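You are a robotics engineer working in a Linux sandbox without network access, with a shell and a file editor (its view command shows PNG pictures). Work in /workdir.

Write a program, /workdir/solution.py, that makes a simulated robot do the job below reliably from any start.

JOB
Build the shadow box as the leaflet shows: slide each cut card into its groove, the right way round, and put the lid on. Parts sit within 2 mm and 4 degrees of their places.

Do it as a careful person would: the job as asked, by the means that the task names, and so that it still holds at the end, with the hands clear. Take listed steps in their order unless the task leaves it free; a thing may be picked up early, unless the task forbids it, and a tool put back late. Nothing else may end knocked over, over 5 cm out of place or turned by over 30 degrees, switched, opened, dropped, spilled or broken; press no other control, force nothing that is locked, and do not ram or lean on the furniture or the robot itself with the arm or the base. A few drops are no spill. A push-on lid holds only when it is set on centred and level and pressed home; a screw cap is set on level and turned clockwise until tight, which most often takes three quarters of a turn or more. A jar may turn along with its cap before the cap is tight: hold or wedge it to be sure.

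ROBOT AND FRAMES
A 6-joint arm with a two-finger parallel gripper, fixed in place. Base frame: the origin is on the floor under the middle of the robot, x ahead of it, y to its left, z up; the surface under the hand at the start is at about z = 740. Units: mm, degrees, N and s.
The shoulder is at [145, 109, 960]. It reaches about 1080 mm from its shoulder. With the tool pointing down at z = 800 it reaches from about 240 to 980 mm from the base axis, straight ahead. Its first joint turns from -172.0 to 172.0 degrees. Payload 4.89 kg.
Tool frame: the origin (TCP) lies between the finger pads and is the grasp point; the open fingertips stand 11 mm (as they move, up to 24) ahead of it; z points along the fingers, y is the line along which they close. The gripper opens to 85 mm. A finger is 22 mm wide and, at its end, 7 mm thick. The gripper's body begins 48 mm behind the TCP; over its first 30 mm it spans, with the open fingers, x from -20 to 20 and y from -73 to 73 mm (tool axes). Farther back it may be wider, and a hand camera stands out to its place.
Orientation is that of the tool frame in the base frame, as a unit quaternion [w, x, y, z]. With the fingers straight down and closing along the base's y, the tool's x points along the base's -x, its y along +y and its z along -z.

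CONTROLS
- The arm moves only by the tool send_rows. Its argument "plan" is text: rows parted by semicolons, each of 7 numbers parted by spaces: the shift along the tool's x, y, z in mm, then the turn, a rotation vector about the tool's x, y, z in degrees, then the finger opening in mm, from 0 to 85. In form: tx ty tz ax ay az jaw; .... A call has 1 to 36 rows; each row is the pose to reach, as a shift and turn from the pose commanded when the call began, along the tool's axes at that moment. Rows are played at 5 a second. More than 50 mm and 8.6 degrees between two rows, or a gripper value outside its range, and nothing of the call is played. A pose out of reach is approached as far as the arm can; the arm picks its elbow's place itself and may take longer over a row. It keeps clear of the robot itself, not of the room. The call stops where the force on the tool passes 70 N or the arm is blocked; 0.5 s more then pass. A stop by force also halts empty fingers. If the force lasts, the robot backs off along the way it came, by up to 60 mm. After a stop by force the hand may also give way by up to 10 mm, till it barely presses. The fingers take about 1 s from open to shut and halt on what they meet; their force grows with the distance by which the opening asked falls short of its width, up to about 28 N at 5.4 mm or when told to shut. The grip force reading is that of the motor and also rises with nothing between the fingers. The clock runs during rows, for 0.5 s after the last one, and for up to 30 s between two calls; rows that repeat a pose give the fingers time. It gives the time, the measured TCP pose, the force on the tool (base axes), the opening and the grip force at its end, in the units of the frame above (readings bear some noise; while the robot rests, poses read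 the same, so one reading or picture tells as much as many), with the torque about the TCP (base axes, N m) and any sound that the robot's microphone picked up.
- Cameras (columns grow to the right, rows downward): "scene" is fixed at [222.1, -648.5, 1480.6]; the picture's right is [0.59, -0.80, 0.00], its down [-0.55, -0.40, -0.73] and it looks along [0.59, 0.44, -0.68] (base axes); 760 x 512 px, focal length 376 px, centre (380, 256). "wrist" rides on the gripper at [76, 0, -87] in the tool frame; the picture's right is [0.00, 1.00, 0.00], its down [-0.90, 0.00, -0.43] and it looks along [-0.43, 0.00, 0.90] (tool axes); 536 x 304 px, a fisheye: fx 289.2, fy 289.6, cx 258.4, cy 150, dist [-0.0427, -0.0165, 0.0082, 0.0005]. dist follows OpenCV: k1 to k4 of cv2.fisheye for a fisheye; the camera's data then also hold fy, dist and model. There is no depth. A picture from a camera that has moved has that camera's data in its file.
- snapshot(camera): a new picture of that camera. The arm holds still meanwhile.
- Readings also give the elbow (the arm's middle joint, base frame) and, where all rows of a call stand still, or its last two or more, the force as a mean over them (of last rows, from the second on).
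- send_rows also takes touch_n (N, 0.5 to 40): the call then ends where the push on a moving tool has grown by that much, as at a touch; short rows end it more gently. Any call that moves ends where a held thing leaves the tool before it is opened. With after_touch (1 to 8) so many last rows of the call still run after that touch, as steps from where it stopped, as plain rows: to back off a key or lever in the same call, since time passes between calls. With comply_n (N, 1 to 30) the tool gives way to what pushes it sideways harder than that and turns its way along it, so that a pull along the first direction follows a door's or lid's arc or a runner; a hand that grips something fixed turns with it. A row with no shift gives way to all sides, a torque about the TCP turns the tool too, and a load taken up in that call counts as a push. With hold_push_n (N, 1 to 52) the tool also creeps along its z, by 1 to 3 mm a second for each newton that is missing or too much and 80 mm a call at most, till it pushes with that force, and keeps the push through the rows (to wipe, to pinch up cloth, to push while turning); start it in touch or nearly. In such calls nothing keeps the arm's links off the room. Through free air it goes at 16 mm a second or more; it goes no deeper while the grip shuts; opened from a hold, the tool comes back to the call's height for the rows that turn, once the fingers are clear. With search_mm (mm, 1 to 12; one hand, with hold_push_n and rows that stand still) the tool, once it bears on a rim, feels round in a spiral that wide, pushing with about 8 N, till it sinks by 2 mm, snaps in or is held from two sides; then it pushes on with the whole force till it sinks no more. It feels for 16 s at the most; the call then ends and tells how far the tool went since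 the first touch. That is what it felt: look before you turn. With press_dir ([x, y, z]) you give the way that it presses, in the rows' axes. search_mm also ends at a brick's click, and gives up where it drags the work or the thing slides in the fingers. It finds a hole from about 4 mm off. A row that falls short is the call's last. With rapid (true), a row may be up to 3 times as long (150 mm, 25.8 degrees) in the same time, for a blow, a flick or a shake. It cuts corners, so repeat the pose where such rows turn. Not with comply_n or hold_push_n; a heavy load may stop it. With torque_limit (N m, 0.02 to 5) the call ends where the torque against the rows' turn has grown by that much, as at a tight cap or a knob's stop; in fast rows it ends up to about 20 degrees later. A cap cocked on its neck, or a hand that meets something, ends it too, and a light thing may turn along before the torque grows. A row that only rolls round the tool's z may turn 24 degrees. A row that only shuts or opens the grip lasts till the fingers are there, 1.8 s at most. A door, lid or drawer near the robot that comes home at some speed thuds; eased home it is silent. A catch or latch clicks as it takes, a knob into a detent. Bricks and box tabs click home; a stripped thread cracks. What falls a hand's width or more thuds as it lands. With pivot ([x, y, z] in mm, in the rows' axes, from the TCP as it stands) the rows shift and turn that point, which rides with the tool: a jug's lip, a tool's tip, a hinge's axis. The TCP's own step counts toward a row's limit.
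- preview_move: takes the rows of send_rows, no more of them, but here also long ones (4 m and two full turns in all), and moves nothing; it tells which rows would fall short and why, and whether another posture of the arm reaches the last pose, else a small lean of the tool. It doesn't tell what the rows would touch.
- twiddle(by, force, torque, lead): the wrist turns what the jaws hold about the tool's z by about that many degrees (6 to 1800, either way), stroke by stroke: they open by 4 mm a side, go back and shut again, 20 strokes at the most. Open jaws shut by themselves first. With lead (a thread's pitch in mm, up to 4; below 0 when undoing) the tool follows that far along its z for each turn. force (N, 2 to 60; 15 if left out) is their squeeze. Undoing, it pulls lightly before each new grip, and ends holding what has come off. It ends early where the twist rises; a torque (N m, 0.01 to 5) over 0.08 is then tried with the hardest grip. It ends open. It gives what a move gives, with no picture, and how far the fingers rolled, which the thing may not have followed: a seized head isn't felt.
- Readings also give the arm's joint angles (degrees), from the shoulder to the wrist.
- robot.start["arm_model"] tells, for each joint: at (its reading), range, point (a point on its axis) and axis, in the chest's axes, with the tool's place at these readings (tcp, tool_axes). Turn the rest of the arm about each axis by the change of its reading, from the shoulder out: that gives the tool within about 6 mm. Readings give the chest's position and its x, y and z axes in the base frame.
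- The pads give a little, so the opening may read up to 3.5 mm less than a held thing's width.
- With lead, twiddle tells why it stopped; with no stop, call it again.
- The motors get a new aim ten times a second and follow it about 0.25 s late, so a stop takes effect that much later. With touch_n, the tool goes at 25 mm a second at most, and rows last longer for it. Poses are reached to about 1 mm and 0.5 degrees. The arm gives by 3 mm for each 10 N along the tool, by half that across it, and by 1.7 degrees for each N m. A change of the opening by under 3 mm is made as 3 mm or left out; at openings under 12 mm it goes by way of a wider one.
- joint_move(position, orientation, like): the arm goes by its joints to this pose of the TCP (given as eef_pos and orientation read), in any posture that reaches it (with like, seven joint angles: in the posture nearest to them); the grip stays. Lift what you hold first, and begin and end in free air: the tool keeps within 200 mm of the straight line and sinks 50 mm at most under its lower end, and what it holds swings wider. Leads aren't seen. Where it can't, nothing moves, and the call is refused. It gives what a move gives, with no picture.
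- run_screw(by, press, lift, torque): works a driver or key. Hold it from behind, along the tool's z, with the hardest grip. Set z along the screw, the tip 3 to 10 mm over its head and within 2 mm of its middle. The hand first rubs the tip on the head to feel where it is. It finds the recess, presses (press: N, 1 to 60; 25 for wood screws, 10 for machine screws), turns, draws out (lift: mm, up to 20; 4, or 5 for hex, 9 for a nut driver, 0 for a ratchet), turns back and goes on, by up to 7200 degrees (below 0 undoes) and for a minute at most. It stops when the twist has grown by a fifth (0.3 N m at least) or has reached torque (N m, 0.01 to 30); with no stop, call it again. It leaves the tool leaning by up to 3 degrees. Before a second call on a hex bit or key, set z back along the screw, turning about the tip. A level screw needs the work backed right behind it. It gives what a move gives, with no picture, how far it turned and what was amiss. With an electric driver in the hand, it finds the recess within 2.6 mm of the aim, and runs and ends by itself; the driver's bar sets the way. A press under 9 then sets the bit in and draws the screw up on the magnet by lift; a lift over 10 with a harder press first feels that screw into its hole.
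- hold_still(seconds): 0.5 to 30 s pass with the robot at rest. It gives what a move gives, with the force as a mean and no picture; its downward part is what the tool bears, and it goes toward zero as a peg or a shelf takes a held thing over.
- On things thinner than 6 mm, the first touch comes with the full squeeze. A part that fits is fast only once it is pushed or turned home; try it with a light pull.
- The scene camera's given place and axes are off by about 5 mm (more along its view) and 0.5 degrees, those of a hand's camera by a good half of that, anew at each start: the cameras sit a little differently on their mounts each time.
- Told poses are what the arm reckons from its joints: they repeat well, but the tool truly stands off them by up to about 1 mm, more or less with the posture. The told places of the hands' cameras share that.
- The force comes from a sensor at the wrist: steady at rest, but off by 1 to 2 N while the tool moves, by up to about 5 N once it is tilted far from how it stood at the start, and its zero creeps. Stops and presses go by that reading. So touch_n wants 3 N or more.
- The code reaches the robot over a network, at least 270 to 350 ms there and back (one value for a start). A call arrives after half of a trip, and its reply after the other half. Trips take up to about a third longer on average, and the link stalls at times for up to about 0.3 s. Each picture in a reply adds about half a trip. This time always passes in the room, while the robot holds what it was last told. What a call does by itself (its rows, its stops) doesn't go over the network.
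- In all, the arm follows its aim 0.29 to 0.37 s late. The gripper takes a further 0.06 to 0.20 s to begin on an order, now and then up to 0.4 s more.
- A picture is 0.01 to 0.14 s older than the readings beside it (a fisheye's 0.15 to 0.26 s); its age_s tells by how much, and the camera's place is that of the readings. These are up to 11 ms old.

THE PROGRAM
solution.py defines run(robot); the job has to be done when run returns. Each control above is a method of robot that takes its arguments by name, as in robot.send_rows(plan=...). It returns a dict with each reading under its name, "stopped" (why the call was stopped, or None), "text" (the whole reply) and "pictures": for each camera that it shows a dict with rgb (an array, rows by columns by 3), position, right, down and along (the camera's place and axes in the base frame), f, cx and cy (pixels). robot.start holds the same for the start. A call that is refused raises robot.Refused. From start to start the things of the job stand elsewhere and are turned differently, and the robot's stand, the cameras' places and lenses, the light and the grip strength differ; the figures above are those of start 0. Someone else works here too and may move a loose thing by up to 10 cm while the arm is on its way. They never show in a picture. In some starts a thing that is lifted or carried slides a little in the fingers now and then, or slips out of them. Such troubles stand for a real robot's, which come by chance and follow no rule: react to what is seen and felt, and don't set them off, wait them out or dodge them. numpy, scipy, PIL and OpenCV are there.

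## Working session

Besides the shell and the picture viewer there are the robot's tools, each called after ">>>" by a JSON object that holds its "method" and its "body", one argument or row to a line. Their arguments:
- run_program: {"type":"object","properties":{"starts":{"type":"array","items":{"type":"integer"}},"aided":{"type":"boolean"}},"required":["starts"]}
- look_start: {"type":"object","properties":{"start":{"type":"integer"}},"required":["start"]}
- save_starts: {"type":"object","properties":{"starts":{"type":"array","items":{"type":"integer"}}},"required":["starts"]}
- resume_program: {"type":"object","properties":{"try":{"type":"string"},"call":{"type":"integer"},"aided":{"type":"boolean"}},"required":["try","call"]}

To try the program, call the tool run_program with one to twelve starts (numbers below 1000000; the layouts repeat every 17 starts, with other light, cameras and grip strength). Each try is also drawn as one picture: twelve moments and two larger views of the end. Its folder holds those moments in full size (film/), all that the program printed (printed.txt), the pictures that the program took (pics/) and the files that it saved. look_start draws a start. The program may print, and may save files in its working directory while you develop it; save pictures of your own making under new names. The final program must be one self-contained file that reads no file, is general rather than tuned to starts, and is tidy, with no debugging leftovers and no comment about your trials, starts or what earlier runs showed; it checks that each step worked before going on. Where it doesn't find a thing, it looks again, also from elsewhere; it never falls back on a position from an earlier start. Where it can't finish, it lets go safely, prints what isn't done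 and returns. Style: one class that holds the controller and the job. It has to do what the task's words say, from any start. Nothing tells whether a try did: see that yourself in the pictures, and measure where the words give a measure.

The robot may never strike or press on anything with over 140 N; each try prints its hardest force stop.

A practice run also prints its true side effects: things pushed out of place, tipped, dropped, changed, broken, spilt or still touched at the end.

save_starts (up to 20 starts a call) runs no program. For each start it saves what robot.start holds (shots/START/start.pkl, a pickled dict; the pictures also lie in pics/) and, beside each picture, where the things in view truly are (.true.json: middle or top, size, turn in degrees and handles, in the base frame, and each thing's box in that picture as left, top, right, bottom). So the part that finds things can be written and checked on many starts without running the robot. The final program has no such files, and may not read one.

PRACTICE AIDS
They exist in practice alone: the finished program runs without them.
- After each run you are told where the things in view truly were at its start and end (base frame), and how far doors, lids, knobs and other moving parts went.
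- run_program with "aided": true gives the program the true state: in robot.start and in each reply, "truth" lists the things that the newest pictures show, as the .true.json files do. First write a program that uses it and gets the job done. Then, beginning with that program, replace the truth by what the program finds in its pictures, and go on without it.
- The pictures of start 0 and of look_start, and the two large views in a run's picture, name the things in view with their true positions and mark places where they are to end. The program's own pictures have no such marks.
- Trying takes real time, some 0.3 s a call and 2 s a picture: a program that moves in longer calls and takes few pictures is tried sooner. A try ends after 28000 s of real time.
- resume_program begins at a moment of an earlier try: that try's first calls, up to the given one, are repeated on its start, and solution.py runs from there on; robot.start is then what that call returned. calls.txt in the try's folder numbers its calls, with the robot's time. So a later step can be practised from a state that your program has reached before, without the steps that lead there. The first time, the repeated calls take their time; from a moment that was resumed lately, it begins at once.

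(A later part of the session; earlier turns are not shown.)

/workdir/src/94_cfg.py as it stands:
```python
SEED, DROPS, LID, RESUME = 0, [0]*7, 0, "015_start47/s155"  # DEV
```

```bash
cd /workdir; ls; wc -l src/*; cat build.sh cfg.sh; ls runs | tail -20
```

```text
__pycache__
build.sh
cfg.sh
dev
pics
runs
shots
solution.py
src
start0
  148 src/00_head.py
  117 src/10_arm.py
  294 src/20_vision.py
  168 src/30_find.py
  130 src/35_search.py
  146 src/37_plan.py
  229 src/40_job.py
   21 src/80_dev.py
    6 src/90_run.py
    1 src/94_cfg.py
   42 src/95_dev.py
 1302 total
#!/bin/bash
cd /workdir
if [ "$1" = final ]; then cat src/[0-9]*.py | grep -v '# DEV$' | cat -s > /tmp/f.py; python3 - <<'PY'
import re
s=open('/tmp/f.py').read()
s=re.sub(r'\n+(class |def run)',r'\n\n\n\1',s).rstrip()+'\n'
open('/workdir/solution.py','w').write(s)
PY
else cat src/[0-9]*.py > solution.py; fi
python3 -m py_compile solution.py
#!/bin/bash
# usage: cfg.sh DROPS LID RESUME [SEED]
echo "SEED, DROPS, LID, RESUME = ${4:-0}, $1, $2, \"$3\"  # DEV" > /workdir/src/94_cfg.py; /workdir/build.sh
013_start39
013_start40
014_start41
014_start42
014_start43
014_start44
014_start45
014_start46
015_start41
015_start42
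015_start43
015_start44
015_start45
015_start47
015_start48
015_start49
016_start44
017_start43
018_start47
019_start47
```

```bash
cd /workdir; cat src/00_head.py src/10_arm.py
```

```text
"""Builds the shadow box: six cut cards into their grooves, back to front, then the lid.

Poses are 4 x 4 matrices in the base frame (mm). The board's and the case's frames lie on the
board's top under the middle of the case: x to the right, y to the back, z up. A card's frame
lies in the middle of its lower edge, the lid's under its knob, both with the case's axes.
"""
import itertools

import cv2
import numpy as np
from scipy.optimize import linear_sum_assignment, linprog
from scipy.spatial.transform import Rotation

X, Y, Z = np.eye(3)

TABLE_Z, TABLE_FRONT = 740.0, -241.0
BOARD_SIZE, BOARD_THICK, BOARD_MIDDLE_Y = (720.0, 310.0), 11.0, -35.0
BOARD_FRONT = BOARD_MIDDLE_Y - BOARD_SIZE[1] / 2
HOLDERS = ((-230, 70), (-230, 0), (-230, -70), (-230, -140), (230, 80), (230, 10))
HOLDER_HALF = np.array([55.0, 11.0, 11.0])

CASE_X, CASE_Y, CASE_TOP, CASE_FLOOR = 80.0, 52.0, 108.0, 8.0
WALL_X, RIB_X, BACK_Y = 74.2, 69.2, 46.0
GROOVE_Y, PITCH, MOUTH, GROOVE_HALF = 33.0, 15.0, 2.7, 1.35

LID_X, LID_Y, LID_TOP, SKIRT = 84.5, 56.5, 14.0, 9.0
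KNOB_WIDTH, KNOB_TOP = 22.0, 37.0

CARD_X, CARD_TOP, CARD_THICK = 73.0, 98.0, 2.0
RIM = [(-CARD_X, CARD_TOP), (-CARD_X, 0), (CARD_X, 0), (CARD_X, CARD_TOP)]
CORNERS = np.insert(RIM, 1, 0, axis=1)
ORDER = ("blue sky", "silver mountain", "purple hill", "magenta hill", "black tree", "gold mount")
BLUE, SILVER, GOLD = 0, 1, 5
# Each card's colour, as a share of the board's red, green and blue.
COLOURS = ((0.17, 0.32, 0.87), (0.88, 0.95, 1.17), (0.44, 0.29, 1.05),
           (1.05, 0.33, 1.45), (0.18, 0.22, 0.32), (0.97, 0.82, 0.40))
# The range of its tint in any light: blue over red, magenta over green, brightness.
TINTS = (((0.6, -0.1, -3), (3, 0.36, 0.3)), ((0.07, -0.06, -1), (0.5, 0.07, 1)),
         ((0.36, 0.3, -3), (1.2, 2, 0.3)), ((-0.5, 0.35, -3), (0.42, 3, 0.5)),
         ((0.17, -0.1, -4), (0.56, 0.17, -0.9)), ((-3, -0.6, -1.6), (-0.27, 0.2, 0.5)))
# The cut-outs (and the blue card's moon) in x and z, seen from the front as in the leaflet.
CUTS = (
    [(30.5 + 9.5 * np.cos(a), 69 + 9.5 * np.sin(a)) for a in np.linspace(0, 2 * np.pi, 13)[1:]],
    [(-64, 86), (-64, 53), (-49, 61), (-36, 53), (-16, 69), (8, 50), (22, 57), (43, 45), (64, 53),
     (64, 86)],
    [(-64, 86), *((x, 42.5 - 6 * np.sin(np.pi * x / 64)) for x in range(-64, 65, 16)), (64, 86)],
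    [(-64, 86), *((x, 31 + 6 * np.sin(np.pi * (x + 8) / 78)) for x in range(-64, 65, 16)), (64, 86)],
    [(-64, 86), (-64, 17), (-55, 17), (-45, 63), (-35, 16), (28, 21), (42, 21), (49, 51), (56, 21),
     (64, 20), (64, 86)],
    [(-50, 83), (-58.5, 79.5), (-62, 71), (-62, 25), (-58.5, 16.5), (-50, 13),
     (50, 13), (58.5, 16.5), (62, 25), (62, 71), (58.5, 79.5), (50, 83)],
)

FINGERTIP = 24.0        # how far the shut fingertips stand ahead of the TCP
GRIP_DEPTH = 30.0       # how much of a card the pads cover
CARRY_Z = CASE_TOP + 45  # height of a carried card's lower edge: clear even if it slides
# Balls that fill a finger and its links: x, out from the pad, back from the tip, radius.
FINGER_BALLS = np.array(
    [(x, 3.6, back, 3.6) for x in (-7.4, 0, 7.4) for back in (3.6, 10, 17)]
    + [(x, out, 0.5, 0.5) for x in (-10.5, 10.5) for out in (0.5, 6.5)]
    + [(x, *rest) for x in (-6, 6)
       for rest in ((5.5, 25, 5.5), (8, 35, 8), (16, 48, 13), (35, 62, 10), (44, 75, 11), (51, 88, 13))])
# The same for the gripper's body, the camera and the flange: x, y and z in the tool's frame, radius.
BODY_BALLS = np.array([(0, 0, -45, 22), (0, 0, -100, 42), (0, 0, -140, 44), (0, 0, -190, 48),
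                       (82, 0, -98, 25), (55, 0, -120, 18), (-45, 0, -115, 22)])
PINCH = np.dtype([("tool", float, (4, 4)), ("grip", float, (4, 4)), ("jaw", float), ("slant", float),
                  ("margin", float), ("cost", float)])
LAST_RESORT = 20.0      # the cost from which a pinch is so steep that it may push the card away
ARM_LENGTH, WRIST_LINKS, WRIST_ASIDE, MAX_ROLL = 808.0, (242.0, 100.0, 127.0), 134.0, 168.0
CAMERA_PLACE = np.array([76.0, 0.0, -87.0])
CAMERA_AXES = np.array([[0, 1, 0], [-0.9023, 0, -0.431], [-0.431, 0, 0.9023]]).T


class ShadowBoxBuilder:
    """The arm's controller, the picture work and the job."""

    def __init__(self, robot):
        self.robot = robot
        self.reply = robot.start
        self.aim = self.measured()
        self.jaw = 85.0
        self.shoulder = np.add(self.reply["chest position"], self.reply["arm_model"]["point"][0])
        self.mount = np.eye(4)   # how the hand camera sits off its told place
        self.board = self.case = None
        self.homes = {}          # card number -> pose of its holder
        self.cards = {}          # card number -> its pose, where that is known
        self.held = None         # where the thing in the fingers came from, as a tool pose
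        self.rightward = X       # where the x of the card in work last pointed
        self.failed = []         # tool poses at which a pinch came to nothing
        self.ceiling = 170.0     # the height over the board at which the hand travels
        self.seated = 0
        self.lid = None          # the lid's pose as last seen
        self.random = np.random.default_rng(0)

    # ---------------------------------------------------------------- geometry

    @staticmethod
    def pose(place=(0, 0, 0), turn=(0, 0, 0)):
        """A pose from a place and a rotation vector in degrees, or many from many."""
        turn = Rotation.from_rotvec(np.array(turn, float), degrees=True).as_matrix()
        pose = np.tile(np.eye(4), (*turn.shape[:-2], 1, 1))
        pose[..., :3, :3], pose[..., :3, 3] = turn, place
        return pose

    @staticmethod
    def framed(place, x, z):
        """A pose with its z along z and its x as near to x as can be."""
        z = np.array(z, float) / np.linalg.norm(z)
        y = np.cross(z, x)
        y /= np.linalg.norm(y)
        return np.vstack([np.column_stack([np.cross(y, z), y, z, place]), [0, 0, 0, 1]])

    @staticmethod
    def between(start, end):
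        """Shift and rotation vector from one pose to another, in the first one's axes."""
        step = np.linalg.inv(start) @ end
        return np.r_[step[:3, 3], Rotation.from_matrix(step[:3, :3]).as_rotvec(degrees=True)]

    @staticmethod
    def carry(pose, points):
        """Points given in a pose's frame, in the frame that the pose is given in."""
        place = pose[:3, 3] if pose.ndim == 2 else pose[:, None, :3, 3]
        return np.asarray(points, float) @ pose[..., :3, :3].swapaxes(-1, -2) + place

    def levelled(self, pose):
        """The pose with its z set upright."""
        return self.framed(pose[:3, 3], pose[:3, 0], Z)

    def shifted(self, pose, shift):
        """The pose, shifted along the board's axes."""
        return self.pose(self.board[:3, :3] @ np.array(shift, float)) @ pose

    def box(self, frame, low, high):
        """A box as the inverse of its frame, and its two corners there."""
        return np.linalg.inv(frame), np.minimum(low, high), np.maximum(low, high)

    def covered(self, points, eye, boxes):
        """What share of the way from each point to the eye lies behind one of the boxes."""
        covered = np.zeros(points.shape[:-1])
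        for inverse, low, high in boxes:
            start = self.carry(inverse, points)
            ray = self.carry(inverse, eye) - start + 1e-9
            a, b = (low - start) / ray, (high - start) / ray
            enter = np.maximum(np.minimum(a, b).max(-1), 0)
            leave = np.minimum(np.maximum(a, b).min(-1), 1)
            covered = np.maximum(covered, leave * (enter < leave))
        return covered

    # ---------------------------------------------------------------- the arm

    def measured(self):
        w, x, y, z = self.reply["orientation"]
        pose = self.pose(self.reply["eef_pos"])
        pose[:3, :3] = Rotation.from_quat([x, y, z, w]).as_matrix()
        return pose

    def holding(self, width):
        """Whether the shut fingers rest on something about that wide."""
        return self.jaw == 0 and abs(self.reply["gripper_width"] - width) < 0.4 * width

    def route(self, goals, step):
        """Poses from the present aim through the goals, a row apart."""
        poses = [self.aim]
        for goal in goals:
            start = poses[-1]
            way = self.between(start, goal)
            count = int(np.ceil(max(np.linalg.norm(way[:3]) / step,
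                                    np.linalg.norm(way[3:]) / 8, 1)))
            poses += [start @ self.pose(way[:3] * k / count, way[3:] * k / count)
                      for k in range(1, count + 1)]
        return poses[1:]

    def plan(self, poses):
        """The rows for some poses, with turns of over half a circle written out as such."""
        rows = [np.zeros(7)]
        for pose in poses:
            rows.append(np.r_[self.between(self.aim, pose), self.jaw])
            turn = rows[-1][3:6]
            if np.linalg.norm(turn - rows[-2][3:6]) > 180:
                turn *= 1 - 360 / np.linalg.norm(turn)
        return "; ".join(" ".join(f"{value:.3f}" for value in row) for row in rows[1:])

    def move(self, *goals, step=40.0, jaw=None, **guard):
        """Moves through the goals in straight lines; tells whether the tool got there."""
        self.jaw = self.jaw if jaw is None else jaw
        poses = self.route(goals, step)
        poses.append(poses[-1])
        for first in range(0, len(poses), 36):
            part = poses[first:first + 36]
            self.reply = self.robot.send_rows(plan=self.plan(part), **guard)
            self.aim = part[-1]
            miss = self.between(self.measured(), self.aim)
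            if (self.reply["stopped"] or "short by" in self.reply["text"]
                    or np.linalg.norm(miss[:3]) > 5 or np.linalg.norm(miss[3:]) > 2):
                self.aim = self.measured()
                return False
        return True

    def settle(self, goal, grip):
        """Comes down anew on a goal until the readings put the held thing right on it."""
        for _ in range(4):
            miss = self.between(goal @ grip, self.measured() @ grip)
            if (np.abs(miss) < (0.7, 0.5, 2, 0.3, 0.3, 0.2)).all():
                return
            self.aim = goal @ grip @ self.pose(0.6 * miss[:3], 0.8 * miss[3:]) @ np.linalg.inv(grip)
            if not self.move(self.shifted(goal, 4 * Z), goal):
                return

    def set_jaw(self, jaw):
        self.move(self.aim, jaw=jaw)

    def reaches(self, *goals):
        """Whether the arm could follow straight lines through the goals."""
        try:
            return "short by" not in self.robot.preview_move(plan=self.plan(goals))["text"]
        except self.robot.Refused:
            return False

    def raised(self, pose, height):
        """The pose, lifted to a height over the board if it is lower."""
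        return self.shifted(pose, max(height + self.board[2, 3] - pose[2, 3], 0) * Z)

    def wrist(self, tools):
        """For tool poses: the three wrist joints' places, last first, and the last joint's angle."""
        last = tools[:, :3, 3] - WRIST_LINKS[0] * tools[:, :3, 2]
        x, y, _ = (last - self.shoulder).T
        heading = np.arctan2(y, x) - np.arcsin(np.minimum(WRIST_ASIDE / np.hypot(x, y), 1))
        left = np.column_stack([-np.sin(heading), np.cos(heading), 0 * heading])
        link = np.cross(left, tools[:, :3, 2])
        middle = last + WRIST_LINKS[1] * link / np.linalg.norm(link, axis=1, keepdims=True)
        x, y, _ = np.einsum("pk,pkn->np", link, tools[:, :3, :3])
        return last, middle, middle - WRIST_LINKS[2] * left, -np.degrees(np.arctan2(y, x))

    def on_the_way(self, goal, height=None):
        """Goals that lead to a pose over the work, turning the way that the last joint allows."""
        ends = np.array([self.raised(pose, height or self.ceiling) for pose in (self.aim, goal)])
        rolls = self.wrist(ends)[3]
        goals = []
        for share in np.linspace(0, 1, int(np.ptp(rolls) / 90) + 2):
            mean = (1 - share) * ends[0] + share * ends[1]
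            pose = self.framed(mean[:3, 3], X, mean[:3, 2])
            turn = rolls @ (1 - share, share) - self.wrist(pose[None])[3][0]
            goals.append(pose @ self.pose(turn=turn * Z))
        return goals + [goal]

    def travel(self, goal, jaw=None, height=None):
        return self.move(*self.on_the_way(goal, height), jaw=jaw)

    def rise(self, height, **guard):
        return self.move(self.raised(self.aim, height), **guard)

    def eyeing(self, frame, eye, target, far=Y):
        """The tool pose that puts the hand camera at eye, aimed at target, the fingers to far."""
        along = np.subtract(target, eye)
        camera = frame @ self.framed(eye, np.cross(far, along), along)
        return camera @ np.linalg.inv(self.framed(CAMERA_PLACE, CAMERA_AXES[:, 0], CAMERA_AXES[:, 2]))

    def look_from(self, goal):
        self.travel(goal, jaw=85.0)
        return self.look()

    def look_at_front(self, frame):
        """A picture from in front of and above whatever stands at the frame's origin."""
        return self.look_from(self.eyeing(frame, (0, -180, 250), (0, 0, 50)))
```

```bash
cd /workdir; cat src/20_vision.py
```

```text
    # ---------------------------------------------------------------- pictures

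    def look(self, camera="wrist"):
        return self.view(self.robot.snapshot(camera=camera)["pictures"][camera])

    def view(self, picture):
        """A picture made ready for use: evened in brightness, with its camera's pose."""
        view = dict(picture)
        image = cv2.GaussianBlur(picture["rgb"].astype(np.float32), (0, 0), 0.6)
        view["image"] = image / max(np.percentile(image.mean(2), 75), 1.0)
        view["pose"] = self.framed(picture["position"], picture["right"], picture["along"])
        view["on_hand"] = picture.get("model") == "fisheye"
        view["hand"] = self.hand_boxes(self.measured(), self.reply["gripper_width"], 2.0)
        return view

    def hand_boxes(self, tool, width, margin):
        """Boxes round the fingers, their links and the gripper's body."""
        inner = width / 2 - margin
        tip = FINGERTIP - 13 * (width / 85) ** 2
        parts = [(11, inner, inner + 7 + 2 * margin, tip - 9, tip),
                 (11, inner, inner + 15 + 2 * margin, tip - 40, tip - 8),
                 (18, inner - 15, inner + 40 + 2 * margin, tip - 85, tip - 38)]
        boxes = [self.box(tool, (-x - margin, side * y0, z0), (x + margin, side * y1, z1 + margin))
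                 for x, y0, y1, z0, z1 in parts for side in (-1, 1)]
        return boxes + [self.box(tool, (-40, -45, -250), (40, 45, -75))]

    def camera(self, view):
        return view["pose"] @ self.mount if view["on_hand"] else view["pose"]

    def project(self, view, points, nudge=np.eye(4)):
        """The pixels at which points show."""
        local = self.carry(np.linalg.inv(self.camera(view) @ nudge), points)
        radius = np.hypot(local[..., 0], local[..., 1]) + 1e-9
        if view["on_hand"]:
            angle = np.minimum(np.arctan2(radius, local[..., 2]), 1.4)
            scale = angle * np.polyval([*view["dist"][::-1], 1], angle * angle) / radius
        else:
            scale = 1 / np.maximum(local[..., 2], 1.0)
        focal = (view["f"], view.get("fy", view["f"]))
        return local[..., :2] * scale[..., None] * focal + (view["cx"], view["cy"])

    def shows(self, view, points, boxes=()):
        """Which points are in the picture, and hidden neither by the hand nor by the boxes."""
        pixels = self.project(view, points)
        rows, columns = view["image"].shape[:2]
        inside = ((pixels > 4) & (pixels < (columns - 5, rows - 5))).all(-1)
        if view["on_hand"]:
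            inside &= np.linalg.norm(pixels - (view["cx"], view["cy"]), axis=-1) < 0.95 * view["f"]
        return inside & (self.covered(points, self.camera(view)[:3, 3], [*view["hand"], *boxes]) == 0)

    @staticmethod
    def sample(image, pixels):
        """The image's values at the pixels."""
        flat = pixels.reshape(-1, 2).astype(np.float32)
        padded = np.resize(flat, (len(flat) // 1024 + 1, 1024, 2))
        values = cv2.remap(image, padded, None, cv2.INTER_LINEAR, borderMode=cv2.BORDER_REPLICATE)
        return values.reshape(-1, *image.shape[2:])[:len(flat)].reshape(
            pixels.shape[:-1] + image.shape[2:])

    def colour(self, view, points):
        return self.sample(view["image"], self.project(view, points))

    def find_oblongs(self, view, likeness, height, size, middle, span, boxes=()):
        """Level oblongs of a size that stand out by their likeness: (contrast, pose), best first."""
        cell, rim = size[1] / 45, 20.0
        ticks = np.arange(-span, span, cell)
        x, y = np.meshgrid(middle[0] + ticks, middle[1] + ticks)
        ground = np.dstack([x, y, np.full_like(x, height)])
        seen = self.shows(view, ground, boxes).astype(np.float32)
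        values = likeness(self.colour(view, ground)).astype(np.float32) * seen
        half = int(np.hypot(size[0] / 2 + rim, size[1] / 2 + rim) / cell) + 1
        u, v = np.meshgrid(*[np.arange(-half, half + 1) * cell] * 2)
        best, turns = np.full(x.shape, -1.0), np.zeros(x.shape)
        for turn in range(0, 180, 3):
            c, s = np.cos(np.radians(turn)), np.sin(np.radians(turn))
            out = np.maximum(abs(u * c + v * s) - size[0] / 2, abs(v * c - u * s) - size[1] / 2)
            means = []
            for region, prior in ((out < 0, 0.0), ((out < 0) & (out > -rim), 0.0),
                                  ((out > 0) & (out < rim), 1.0)):
                kernel = (region / region.sum()).astype(np.float32)
                total, share = (cv2.filter2D(layer, -1, kernel, borderType=cv2.BORDER_CONSTANT)
                                for layer in (values, seen))
                means.append((total + 0.1 * prior) / (share + 0.1))
            contrast = (means[0] + means[1]) / 2 - means[2]
            turns[contrast > best] = turn
            best = np.maximum(best, contrast)
        found = []
        for _ in range(3):
            at = np.unravel_index(best.argmax(), best.shape)
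            found.append((best[at], self.pose(ground[at], turns[at] * Z)))
            best[np.hypot(x - x[at], y - y[at]) < size[1] / 2] = -1
        return found

    @staticmethod
    def edge(start, end, bright=(0, 0, 0), spacing=5.0):
        """Rows of point, direction and brighter side (zero if unknown) along a straight edge."""
        start, way = np.array(start, float), np.subtract(end, start)
        length = np.linalg.norm(way)
        count = max(2, int(length / spacing))
        points = start + (np.arange(count)[:, None] + 0.5) / count * way
        return np.hstack([points, np.tile([*way / length, *bright], (count, 1))])

    def edge_steps(self, view, pose, edges, reach):
        """Pixels and normals of a thing's edge points, and the picture's step along each normal."""
        points, tangents, bright = np.split(edges, 3, axis=1)
        pixels, along, lit = (self.project(view, self.carry(pose, points + 0.5 * way))
                              for way in (0, tangents, bright))
        along = (along - pixels) / (np.linalg.norm(along - pixels, axis=1, keepdims=True) + 1e-9)
        normals = along[:, ::-1] * (1, -1)
        normals[((lit - pixels) * normals).sum(1) < 0] *= -1
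        offsets = np.arange(-reach - 1, reach + 1.01, 0.25)
        line = pixels[:, None] + offsets[:, None] * normals[:, None]
        colours = np.mean([self.sample(view["image"], line + k * along[:, None])
                           for k in (-1.5, 0, 1.5)], axis=0)
        change = colours[:, 8:] - colours[:, :-8]
        steps = np.where(bright.any(1)[:, None], change.mean(2), np.sqrt((change ** 2).mean(2)))
        return pixels, normals, offsets[4:-4], steps

    def fit(self, views, edges_of, pose, spread, reaches=(5, 3, 2, 2), apart=None):
        """Fits a thing's edges to the pictures; gives its pose and the share of edges found.

        spread is how far the pose may be off (mm and degrees, along its own axes). With apart,
        the poses that the views give each by itself, the hand camera's mount is fitted too.
        """
        calibrate = apart is not None
        spread = np.r_[spread, [3, 3, 3, 0.3, 0.3, 0.3]][:12 if calibrate else 6]
        first, values, share = pose, np.zeros(len(spread)), 0.0
        mount = self.mount
        for reach in reaches:
            matches, count = [], 0
            for view, guess in zip(views, apart or itertools.repeat(pose)):
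                edges = edges_of(view, guess)
                if len(edges):
                    pixels, normals, offsets, steps = self.edge_steps(view, guess, edges, reach)
                    peak = (steps * (1 - 0.4 * (offsets / reach) ** 2)).argmax(1)
                    good = (steps[np.arange(len(peak)), peak] > 0.04) & (abs(offsets[peak]) < reach)
                    found = pixels + offsets[peak][:, None] * normals
                    matches.append((view, edges[good, :3], found[good], normals[good]))
                    count += len(edges)
            if sum(len(match[1]) for match in matches) < 10:
                return pose, 0.0
            apart = None

            def misses(values):
                trial = first @ self.pose(values[:3], values[3:6])
                nudge = np.eye(4)
                if calibrate:
                    nudge = np.linalg.inv(self.mount) @ mount @ self.pose(values[6:9], values[9:])
                return np.concatenate([
                    ((self.project(view, self.carry(trial, points), nudge) - found) * normals).sum(1)
                    for view, points, found, normals in matches])

            for _ in range(4):
                miss = misses(values)
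                slopes = np.column_stack([(misses(values + 0.01 * axis) - miss) / 0.01
                                          for axis in np.eye(len(values))])
                weighted = slopes.T / (1 + (miss / max(reach / 4, np.median(abs(miss)))) ** 2)
                values = values - np.linalg.solve(weighted @ slopes + np.diag(spread ** -2.0),
                                                  weighted @ miss + values / spread ** 2)
            share = (abs(misses(values)) < 1).sum() / count
            pose = first @ self.pose(values[:3], values[3:6])
            if calibrate:
                self.mount = mount @ self.pose(values[6:9], values[9:])
        return pose, share

    def best_nearby(self, views, edges_of, pose, moves, width):
        """The score of the best of some moves from a guessed pose, and the pose that it gives."""
        trials = pose @ moves
        scores, count = np.zeros(len(trials)), 1
        for view in views:
            points, tangents, bright = np.split(edges_of(view, pose), 3, axis=1)
            sight = self.carry(np.linalg.inv(pose), self.camera(view)[:3, 3]) - points
            across = np.cross(tangents, sight)
            across /= np.linalg.norm(across, axis=1, keepdims=True) + 1e-9
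            across[(across * bright).sum(1) < 0] *= -1
            light, dark = (self.colour(view, self.carry(trials, points + side * across))
                           for side in (width, -width))
            steps = np.where(bright.any(1), (light - dark).mean(2),
                             np.sqrt(((light - dark) ** 2).mean(2)))
            scores += np.tanh(steps / 0.2).sum(1)
            count += len(points)
        return scores.max() / count, trials[scores.argmax()]

    def grid(self, x, y, step, turns=(0,)):
        """Level moves: shifts of up to x and y either way, each with the turns about z."""
        shifts = itertools.product(np.arange(-x, x + 0.1, step), np.arange(-y, y + 0.1, step))
        return np.array([self.pose((*shift, 0), turn * Z) for shift in shifts for turn in turns])

    # ---------------------------------------------------------------- the things' shapes

    def case_boxes(self, case, margin):
        """The case's walls and floor, grown by a margin."""
        parts = [((side * RIB_X, -CASE_Y, 0), (side * CASE_X, CASE_Y, CASE_TOP)) for side in (-1, 1)]
        parts += [((-CASE_X, BACK_Y, 0), (CASE_X, CASE_Y, CASE_TOP)),
                  ((-CASE_X, -CASE_Y, 0), (CASE_X, CASE_Y, CASE_FLOOR))]
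        return [self.box(case, np.minimum(a, b) - margin, np.maximum(a, b) + margin)
                for a, b in parts]

    def card_boxes(self):
        """The solid parts of the cards whose places are known."""
        boxes = []
        for number, pose in self.cards.items():
            cut = np.array(CUTS[number])
            solid = CARD_TOP if number == BLUE else np.percentile(cut[:, 1], 60 if number < 4 else 30)
            parts = [(-CARD_X, CARD_X, 0, solid), (-CARD_X, CARD_X, cut[:, 1].max(), CARD_TOP),
                     (-CARD_X, -62, 0, CARD_TOP), (62, CARD_X, 0, CARD_TOP)]
            boxes += [self.box(pose, (x0, -1.5, z0), (x1, 1.5, z1)) for x0, x1, z0, z1 in parts]
        return boxes

    def holder_boxes(self):
        return [self.box(self.board @ self.pose((x, y, HOLDER_HALF[2])), -HOLDER_HALF, HOLDER_HALF)
                for x, y in HOLDERS]

    def solid_boxes(self):
        """The board, and whatever is known to stand on it."""
        half = np.array([*BOARD_SIZE, 0]) / 2
        boxes = [self.box(self.board, BOARD_MIDDLE_Y * Y - half - BOARD_THICK * Z,
                          BOARD_MIDDLE_Y * Y + half)]
        if self.lid is not None:
            boxes += [self.box(self.lid, (-LID_X, -LID_Y, 0), (LID_X, LID_Y, LID_TOP)),
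                      self.box(self.lid, (-11, -11, 0), (11, 11, KNOB_TOP))]
        return boxes + self.case_boxes(self.case, 0) + self.holder_boxes() + self.card_boxes()

    @staticmethod
    def card_points(number, step):
        """Points spread over a card's solid parts."""
        cut = np.array(CUTS[number], np.float32)
        return np.array([(x, 0, z) for x in np.linspace(-CARD_X + 4, CARD_X - 4, int(140 / step) + 1)
                         for z in np.linspace(5, CARD_TOP - 5, int(90 / step) + 1)
                         if number == BLUE or cv2.pointPolygonTest(cut, (x, z), True) < -2])

    def case_edges(self, view, case):
        """The case's edges that a view shows against a surely lighter or darker ground."""
        eye = self.carry(np.linalg.inv(case), self.camera(view)[:3, 3])
        top, edges = CASE_TOP, []
        if eye[1] < CASE_Y:
            edges.append(self.edge((-CASE_X, CASE_Y, top), (CASE_X, CASE_Y, top), Y))
        edges.append(self.edge((-50, -CASE_Y, CASE_FLOOR * (eye[1] > -CASE_Y)),
                               (50, -CASE_Y, CASE_FLOOR * (eye[1] > -CASE_Y)), -Y))
        for side in (-1, 1):
            outer, wall, rib = side * CASE_X, side * WALL_X, side * RIB_X
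            if side * eye[0] < CASE_X:
                edges.append(self.edge((outer, -CASE_Y, top), (outer, CASE_Y, top), side * X))
            for end in (-1, 1):
                if (side * eye[0] > CASE_X) != (end * eye[1] > CASE_Y):
                    edges.append(self.edge((outer, end * CASE_Y, 15), (outer, end * CASE_Y, top),
                                           side * X + end * Y))
            for number in range(len(ORDER)):
                y = GROOVE_Y - PITCH * number
                edges.append(self.edge((wall, y + MOUTH, top), (wall, y + PITCH - MOUTH - 1, top),
                                       -side * X, 3.0))
                for end in (-1, 1):
                    edges.append(self.edge((wall, y + end * MOUTH, top), (rib, y + end * MOUTH, top),
                                           end * Y))
                    if side * eye[0] < 20 and number >= self.seated:
                        edges.append(self.edge((rib, y + end * GROOVE_HALF, 30),
                                               (rib, y + end * GROOVE_HALF, top - 15), end * Y, 12.0))
        edges = np.vstack(edges)
        boxes = self.case_boxes(case, -0.7) + self.card_boxes()
        return edges[self.shows(view, self.carry(case, edges[:, :3]), boxes)]

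    def outline(self, corners, eye, outward):
        """A card's edges round a closed line, each on the face where it bounds the card's image."""
        corners, edges = np.array([(x, 0, z) for x, z in corners], float), []
        for start, end in zip(corners, np.roll(corners, -1, axis=0)):
            open_side = outward * np.cross(Y, end - start)
            face = -np.sign(eye[1]) * np.sign(open_side @ (eye - start)) * CARD_THICK / 2 * Y
            edges.append(self.edge(start + face, end + face))
        return np.vstack(edges)

    def card_edges(self, view, card, number, rim=True):
        """The edges that a view shows of a card's cut-out or moon, and of its rim."""
        eye = self.carry(np.linalg.inv(card), self.camera(view)[:3, 3])
        edges = [np.zeros((0, 9))]
        if number != BLUE or eye[1] < 0:
            edges.append(self.outline(CUTS[number], eye, -1))
        if rim:
            edges.append(self.outline(RIM, eye, 1))
        edges = np.vstack(edges)
        boxes = self.case_boxes(self.case, -0.7) + self.holder_boxes() + self.card_boxes()
        return edges[self.shows(view, self.carry(card, edges[:, :3]), boxes)]

    def lid_edges(self, view, lid, boxes=()):
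        """The lid's outline in a view: its upper edges, or the lower ones where a side shows."""
        eye = self.carry(np.linalg.inv(lid), self.camera(view)[:3, 3])
        edges = []
        for out, along in ((LID_X * X, LID_Y * Y), (LID_Y * Y, LID_X * X)):
            for middle in (out, -out):
                height = (0 if (eye - middle) @ middle > 0 else LID_TOP) * Z
                edges.append(self.edge(middle - along + height, middle + along + height,
                                       middle / np.linalg.norm(middle)))
        edges = np.vstack(edges)
        return edges[self.shows(view, self.carry(lid, edges[:, :3]), boxes)]
```

```bash
cd /workdir; cat src/30_find.py src/35_search.py
```

```text
    # ---------------------------------------------------------------- finding the things

    @staticmethod
    def wooden(colours):
        """How much colours look like wood rather than the grey table, from 0 to 1."""
        warmth = (colours[..., 0] - colours[..., 2]) / (colours.sum(-1) + 0.05)
        return np.clip((warmth - 0.05) / 0.08, 0, 1)

    def board_colour(self, view):
        points = self.carry(self.board, [(x, y, 0) for x in range(-340, 341, 20)
                                         for y in range(-170, 111, 20)])
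        colours = self.colour(view, points[self.shows(view, points)])
        return np.median(colours[colours[:, 0] >= np.median(colours[:, 0])], axis=0)

    def find_case(self):
        """Finds the board, by the scene camera or else by the hand's, and the case on it."""
        for heading in (None, 0, -45, 45):
            if heading is None:
                view = self.look("scene")
            else:
                self.board = self.pose(TABLE_Z * Z, (heading - 90) * Z)
                view = self.look_from(self.eyeing(self.board, (0, 450, 550), (0, 700, 0)))
            for contrast, guess in self.find_boards(view, (650, 0), 700):
                if contrast > 0.25 and 400 < np.hypot(*guess[:2, 3]) < 1000:
                    if guess[:2, 1] @ guess[:2, 3] < 0:
                        guess = guess @ self.pose(turn=180 * Z)
                    self.board = guess @ self.pose(-BOARD_MIDDLE_Y * Y)
                    overview = self.look_from(self.overview())
                    if self.case_shows(overview):
                        return overview
        raise RuntimeError("the case is nowhere to be seen")

    def find_boards(self, view, middle, span):
        return self.find_oblongs(view, self.wooden, TABLE_Z + BOARD_THICK, BOARD_SIZE, middle, span)

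    def overview(self, x=0.0):
        return self.eyeing(self.board, (x, -60, 480), (x, 10, 0))

    def case_shows(self, view):
        """Looks for the case on the board in a picture from above, and takes its pose if there."""
        board = self.find_boards(view, self.board[:2, 3], 300)[0][1]
        moves = self.grid(30, 30, 3, (-4, -2, 0, 2, 4))
        _, guess = max((self.best_nearby([view], self.case_edges,
                                         board @ self.pose(turn=turn * Z)
                                         @ self.pose(-BOARD_MIDDLE_Y * Y), moves, 2.5)
                        for turn in (0, 180)), key=lambda found: found[0])
        case, share = self.fit([view], self.case_edges, guess, (10, 10, 0.01, 0.01, 0.01, 3))
        self.note("case", share, case)  # DEV
        if share > 0.62:
            self.board = self.case = case
        return share > 0.62

    def measure_case(self, views):
        """Fits the case's pose and the hand camera's mount to pictures from several sides."""
        moves = self.grid(15, 15, 1.5)
        apart = [self.fit([view], self.case_edges,
                          self.best_nearby([view], self.case_edges, self.case, moves, 1.2)[1],
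                          (10, 10, 5, 0.5, 0.5, 2)) for view in views]
        views, poses = zip(*[(view, pose) for view, (pose, share) in zip(views, apart) if share > 0.6])
        case, share = self.fit(views, self.case_edges, self.case, (10, 10, 0.3, 0.05, 0.05, 3),
                               (3, 3, 2, 2), poses)
        self.note("cal", np.array([a[1] for a in apart]), share, case, self.between(np.eye(4), self.mount))  # DEV
        if len(views) < 5 or share < 0.7:
            raise RuntimeError("the case could not be measured")
        self.board = self.case = case

    def follow_case(self, *views, reach=6):
        """Takes up a shift of the case that pictures show; the larger it is, the surer it must be."""
        moves = self.grid(reach, reach, 1.5, np.arange(-(reach // 9), reach // 9 + 1) * 3)
        guess = self.best_nearby(views, self.case_edges, self.case, moves, 1.2)[1]
        case, share = self.fit(views, self.case_edges, guess, (3, 3, 0.01, 0.01, 0.01, 1), (3, 2, 2))
        self.note("follow", share, self.between(self.case, case))  # DEV
        if share > 0.6 + 0.04 * min(np.linalg.norm(self.between(self.case, case)), 3):
            self.case = case
            self.cards.update({number: self.seat(number) for number in range(self.seated)})

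    def seat(self, number):
        return self.case @ self.pose((0, GROOVE_Y - PITCH * number, CASE_FLOOR))

    def survey(self):
        """Finds and measures the case, and tells by their colours which card is in which holder."""
        views = [self.find_case()]
        stands = [(-230, -90), (-230, 50), (230, 60)]
        fronts = [self.look_at_front(self.board @ self.pose((x, y, 0))) for x, y in stands]
        for place, x in (((0, -10, 170), X), ((0, -30, 190), -Y), ((0, -10, 280), -X),
                         ((0, -10, 170), -X)):
            views.append(self.look_from(self.case @ self.framed(place, x, -Z)))
        self.measure_case(views + fronts)
        holders = [self.board @ self.pose((x, y, 0)) for x, y in HOLDERS]
        top_bar = [(x, 0, z) for x in range(-60, 61, 5) for z in (89, 92, 95)]
        costs = []
        for holder, place in zip(holders, HOLDERS):
            view = fronts[np.linalg.norm(np.subtract(stands, place), axis=1).argmin()]
            colour = np.median(self.colour(view, self.carry(holder, top_bar)), axis=0)
            costs.append(np.linalg.norm(np.log(colour / self.board_colour(view) / COLOURS), axis=1))
        self.note("colours", np.array(costs).min(1), np.array(costs).argmin(1))  # DEV
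        for holder, number in zip(*linear_sum_assignment(costs)):
            self.homes[number] = self.cards[number] = holders[holder]

    def card_at(self, view, number, guess, spread):
        """The card's pose near a guess, if a picture shows it there and the right way round."""
        def cut_of(view, card):
            return self.card_edges(view, card, number, rim=False)

        card, share = self.fit([view], lambda view, card: self.card_edges(view, card, number), guess,
                               spread, (4, 3, 2, 2))
        straight, mirrored = (self.best_nearby([view], cut_of, pose, self.grid(1.5, 1.5, 0.75), 1.5)[0]
                              for pose in (card, card @ self.pose(turn=180 * Z)))
        self.note("card", number, share, straight, mirrored, self.between(guess, card))  # DEV
        return card if share > 0.68 and straight > max(mirrored - 0.05, 0.3) else None

    def card_in_holder(self, number):
        """The card's pose if a picture shows it standing in its holder."""
        view = self.look_at_front(self.homes[number])
        guess = self.best_nearby([view], lambda view, card: self.card_edges(view, card, number),
                                 self.homes[number], self.grid(60, 0, 1.5), 1.5)[1]
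        card = self.card_at(view, number, guess, (5, 0.5, 0.5, 1.5, 1, 0.5))
        return None if card is None else self.levelled(card)

    def card_sits(self, number):
        """Whether a picture shows the card at the bottom of its groove."""
        view = self.look_at_front(self.seat(number))
        self.follow_case(view)
        return self.is_seated(number, self.card_at(view, number, self.seat(number),
                                                   (0.3, 0.2, 2, 0.3, 0.3, 0.1)))

    def is_seated(self, number, card):
        return card is not None and (abs(self.between(self.seat(number), card))
                                     < (5, 5, 2.5, 4, 2.5, 2.5)).all()

    def spot_lid(self, view, middle, span, height=0.0):
        """The lid's pose if a picture from above shows it at about that height over the board."""
        pine = self.board_colour(view)
        boxes = [] if height else [self.box(self.case, (-CASE_X - 3, -CASE_Y - 3, 0),
                                            (CASE_X + 3, CASE_Y + 3, CASE_TOP))]

        def likeness(colours):
            """The lid's wood is darker than the board's, and less green."""
            ratio = np.log((colours + 0.01) / pine)
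            return np.clip(-ratio.mean(-1) / 0.2, 0, 1) * np.clip(ratio @ (10, -20, 10) - 1, 0, 1)

        def edges_of(view, lid):
            return self.lid_edges(view, lid, boxes)

        for contrast, spot in self.find_oblongs(view, likeness, self.board[2, 3] + height + LID_TOP,
                                                (2 * LID_X, 2 * LID_Y), middle[:2, 3], span, boxes):
            if spot[:3, 0] @ self.board[:3, 0] < 0:
                spot = spot @ self.pose(turn=180 * Z)
            lid, share = self.fit([view], edges_of, spot @ self.pose(-LID_TOP * Z),
                                  (5, 5, 3, 1, 1, 3), (6, 4, 2, 2))
            self.note("lid", contrast, share, lid)  # DEV
            if contrast > 0.45 and share > 0.65:
                return lid
        return None

    def find_lid(self):
        """Finds the lid from above, and measures it from right over its knob."""
        for x in (120, 0, 240, -150):
            lid = self.spot_lid(self.look_from(self.overview(x)), self.board, 450)
            for _ in range(3):
                if lid is None:
                    break
                over = self.levelled(lid)
                lid = self.spot_lid(self.look_from(over @ self.framed((0, 0, 180), -Y, -Z)), over, 230)
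                if lid is not None and np.linalg.norm(self.between(over, lid)[:2]) < 15:
                    return lid
        raise RuntimeError("the lid is nowhere to be seen")

    # ---------------------------------------------------------------- finding a fallen card

    def card_map(self, view, number):
        """Per pixel: how far off the card's tint shows, how far one sees, and whether it tells."""
        rows, columns = view["image"].shape[:2]
        slope = (np.dstack(np.meshgrid(range(columns), range(rows))) - (view["cx"], view["cy"])
                 ) / (view["f"], view["fy"])
        radius, angles = np.linalg.norm(slope, axis=2) + 1e-9, np.linspace(0, 1.4, 50)
        angle = np.interp(radius, angles * np.polyval([*view["dist"][::-1], 1], angles ** 2), angles)
        rays = np.dstack([slope * (np.sin(angle) / radius)[..., None], np.cos(angle)])[::2, ::2]
        eye, far = self.camera(view)[:3, 3], self.carry(self.camera(view), 1000 * rays)
        top = self.box(self.board, (-500, -230, -BOARD_THICK), (500, 500, -BOARD_THICK - 1))
        depth, to_table = (cv2.resize(1000 * (1 - self.covered(far, eye, boxes)), (columns, rows),
                                      interpolation=cv2.INTER_NEAREST)
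                           for boxes in (view["hand"] + self.solid_boxes(), [top]))
        ratio = np.log((view["image"] + 0.02) / (self.board_colour(view) + 0.02))
        tint = ratio @ np.column_stack([(Z - X) / 2 ** 0.5, (X - 2 * Y + Z) / 6 ** 0.5, (X + Y + Z) / 3])
        low, high = TINTS[number]
        alike = ((tint > low) & (tint < high)).all(2)
        tells = np.ones_like(alike)
        if number == SILVER:    # a mirror: as grey as the table, or as dark as the case
            table = cv2.dilate(depth, np.ones((7, 7))) > 999
            tells = np.where(table, ~alike, tint[..., 2] > low[2] + 0.4) | alike & ~table
            alike |= ((cv2.erode(depth, np.ones((7, 7))) > 999) & (to_table < 999)
                      & (abs(tint - 0.05 * X) < (0.12, 0.07, 0.6)).all(2))
        depth[(radius > 0.95) | (cv2.erode(depth, np.ones((7, 7))) < 150)] = 0
        depth[[0, -1]] = depth[:, [0, -1]] = 0
        off = cv2.distanceTransform(1 - cv2.medianBlur(alike.astype(np.uint8), 3), cv2.DIST_L2, 3)
        return np.dstack([off, depth, tells]).astype(np.float32)

    def read_map(self, view, points):
        """For points: how many pixels off the card's tint, which are seen, and where tint tells."""
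        off, depth, tells = np.moveaxis(self.sample(view["map"], self.project(view, points)), -1, 0)
        return off, np.linalg.norm(self.camera(view)[:3, 3] - points, axis=-1) < depth + 4, tells

    def card_scores(self, views, poses, points, edges, blur):
        """How well poses cover the card's tint, and lay its edges on edges in the pictures."""
        across = np.cross(Y, edges[:, 3:6]) * (1 + blur)
        points, left, right = (self.carry(poses, part)
                               for part in (points, edges[:, :3] + across, edges[:, :3] - across))
        scores = -1.0 * len(views) * (points[..., 2] < TABLE_Z - 2).mean(1)
        for view in views:
            sight = self.camera(view)[:3, 3] - points.mean(1)
            facing = abs((sight * poses[:, :3, 1]).sum(1)) / np.linalg.norm(sight, axis=1) + 0.1
            off, seen, tells = self.read_map(view, points)
            steps = np.linalg.norm(self.colour(view, left) - self.colour(view, right), axis=-1)
            scores += facing * ((seen * tells * (np.exp(-off / blur) - 0.45)).mean(1)
                                + (self.read_map(view, left)[1] * (np.tanh(steps / 0.25) - 0.4)).mean(1))
        return scores / len(views)

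    def card_guesses(self, views, points, count=6000):
        """Poses through spots in space at which the pictures agree on the card's tint."""
        spots = np.mgrid[-420:420:5, -260:260:5, -10:240:5].reshape(3, -1).T
        spots, votes = self.carry(self.board, spots), np.zeros(len(spots))
        for view in views:
            off, seen, tells = self.read_map(view, spots)
            votes += seen * tells * np.where(off < 1, 1, np.where(off < 4, 0, -1.5))
        spots = spots[np.argsort(-votes)[:min((votes > 1.4).sum(), 3000)]]
        if len(spots) < 10:
            return np.array([self.board])
        a, b, c = spots[self.random.integers(len(spots), size=(3, 10 * count))]
        normals = np.cross(b - a, c - a)
        sizes = np.linalg.norm(normals, axis=1)
        good = np.argsort((sizes < 500) | (np.linalg.norm([b - a, c - a], axis=2).max(0) > 175),
                          kind="stable")[:count]
        y = (normals[good] + 1e-6) / (sizes[good, None] + 1e-6)
        x = np.cross(y, self.random.normal(size=(count, 3)))
        x /= np.linalg.norm(x, axis=1, keepdims=True)
        poses = self.pose(a[good], np.zeros((count, 3)))
        poses[:, :3, :3] = np.stack([x, y, np.cross(x, y)], axis=2)
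        return poses @ self.pose(-self.random.choice(points, count), np.zeros((count, 3)))

    def home_in(self, views, number, poses):
        """The best pose for a card that can be bred from rough guesses."""
        points, middle = self.card_points(number, 13), self.pose(CARD_TOP / 2 * Z)
        edges = np.vstack([self.outline(corners, Z, 1) for corners in (RIM, CUTS[number])])[::3]
        for spread, keep in zip(np.geomspace(12, 0.6, 16), np.geomspace(120, 6, 16)):
            blur = max(spread / 2, 0.7)
            scores = self.card_scores(views, poses, points, edges, blur)
            poses = poses[np.argsort(-scores)[:int(keep)]]
            moves = self.random.normal(size=(2, int(2400 / keep), 3)) * spread
            moves *= self.random.random(moves.shape) < 0.5
            moves = middle @ self.pose(moves[0], 0.7 * moves[1]) @ np.linalg.inv(middle)
            trials = poses[:, None] @ np.r_[self.flips(), moves]
            scores = self.card_scores(views, trials.reshape(-1, 4, 4), points, edges, blur)
            poses = trials[range(len(poses)), scores.reshape(len(poses), -1).argmax(1)]
        return poses[self.card_scores(views, poses, points, edges, 0.7).argmax()]

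    def flips(self):
        """The four ways in which a card fills the same outline: as it is, or turned about x, y or z."""
        middle = self.pose(CARD_TOP / 2 * Z)
        return middle @ self.pose(turn=180 * np.eye(4)[:, 1:]) @ np.linalg.inv(middle)

    def card_anywhere(self, views, number):
        """A card's pose, however it lies, from pictures from several sides; or None."""
        def edges_of(view, card):
            return self.card_edges(view, card, number)

        for view in views:
            view["map"] = self.card_map(view, number)
        guesses = self.card_guesses(views, self.card_points(number, 13)), np.array([*self.stands(17)])
        starts = [(card, (3, 3, 3, 2, 2, 2)) for poses in guesses
                  for card in self.home_in(views, number, poses) @ self.flips()]
        slots = [*map(self.seat, range(number, len(ORDER))), self.homes[number]]
        starts += [(slot @ flip, (1, 0.3, 1, 0.3, 0.3, 0.2)) for slot in slots for flip in self.flips()[::3]]
        fits = [self.fit(views, edges_of, *start, (3, 3, 2, 2)) for start in starts]
        proofs = [(share - 0.62) * sum(len(edges_of(view, card)) for view in views) + 3 * card[2, 2]
                  for card, share in fits]
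        card, share = fits[np.argmax(proofs)]
        self.note("anywhere", max(proofs), np.array([share]), card, np.array([f[1] for f in fits]))  # DEV
        if number == GOLD and card[:3, 0] @ self.rightward < 0:     # its two faces look alike
            card = card @ self.pose(turn=180 * Z)
        return card if share > 0.69 and max(proofs) > 55 else None

    def search_card(self, number):
        """Looks all over the board for a card, and anew at the case and the lid."""
        self.ceiling, views = 260.0, []
        for eyes in (((-230, -290, 330), (0, -290, 330), (230, -290, 330), (150, 0, 420), (-120, -40, 400)),
                     ((-300, -170, 340), (-60, 110, 380), (120, 130, 400), (330, -150, 360)),
                     ((-130, -250, 300), (130, -250, 300), (0, -60, 350))):
            views += [self.look_from(self.eyeing(self.board, eye, (0.8 * eye[0], 5, 30)))
                      for eye in eyes]
            self.follow_case(*views, reach=18)
            self.lid = self.spot_lid(views[3], self.board, 450)
            card = self.card_anywhere(views, number)
            if card is not None:
                self.ceiling = max(170.0, self.carry(card, CORNERS)[:, 2].max() - self.board[2, 3] + 50)
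                return card
        raise RuntimeError(f"the {ORDER[number]} card is nowhere to be seen")
```

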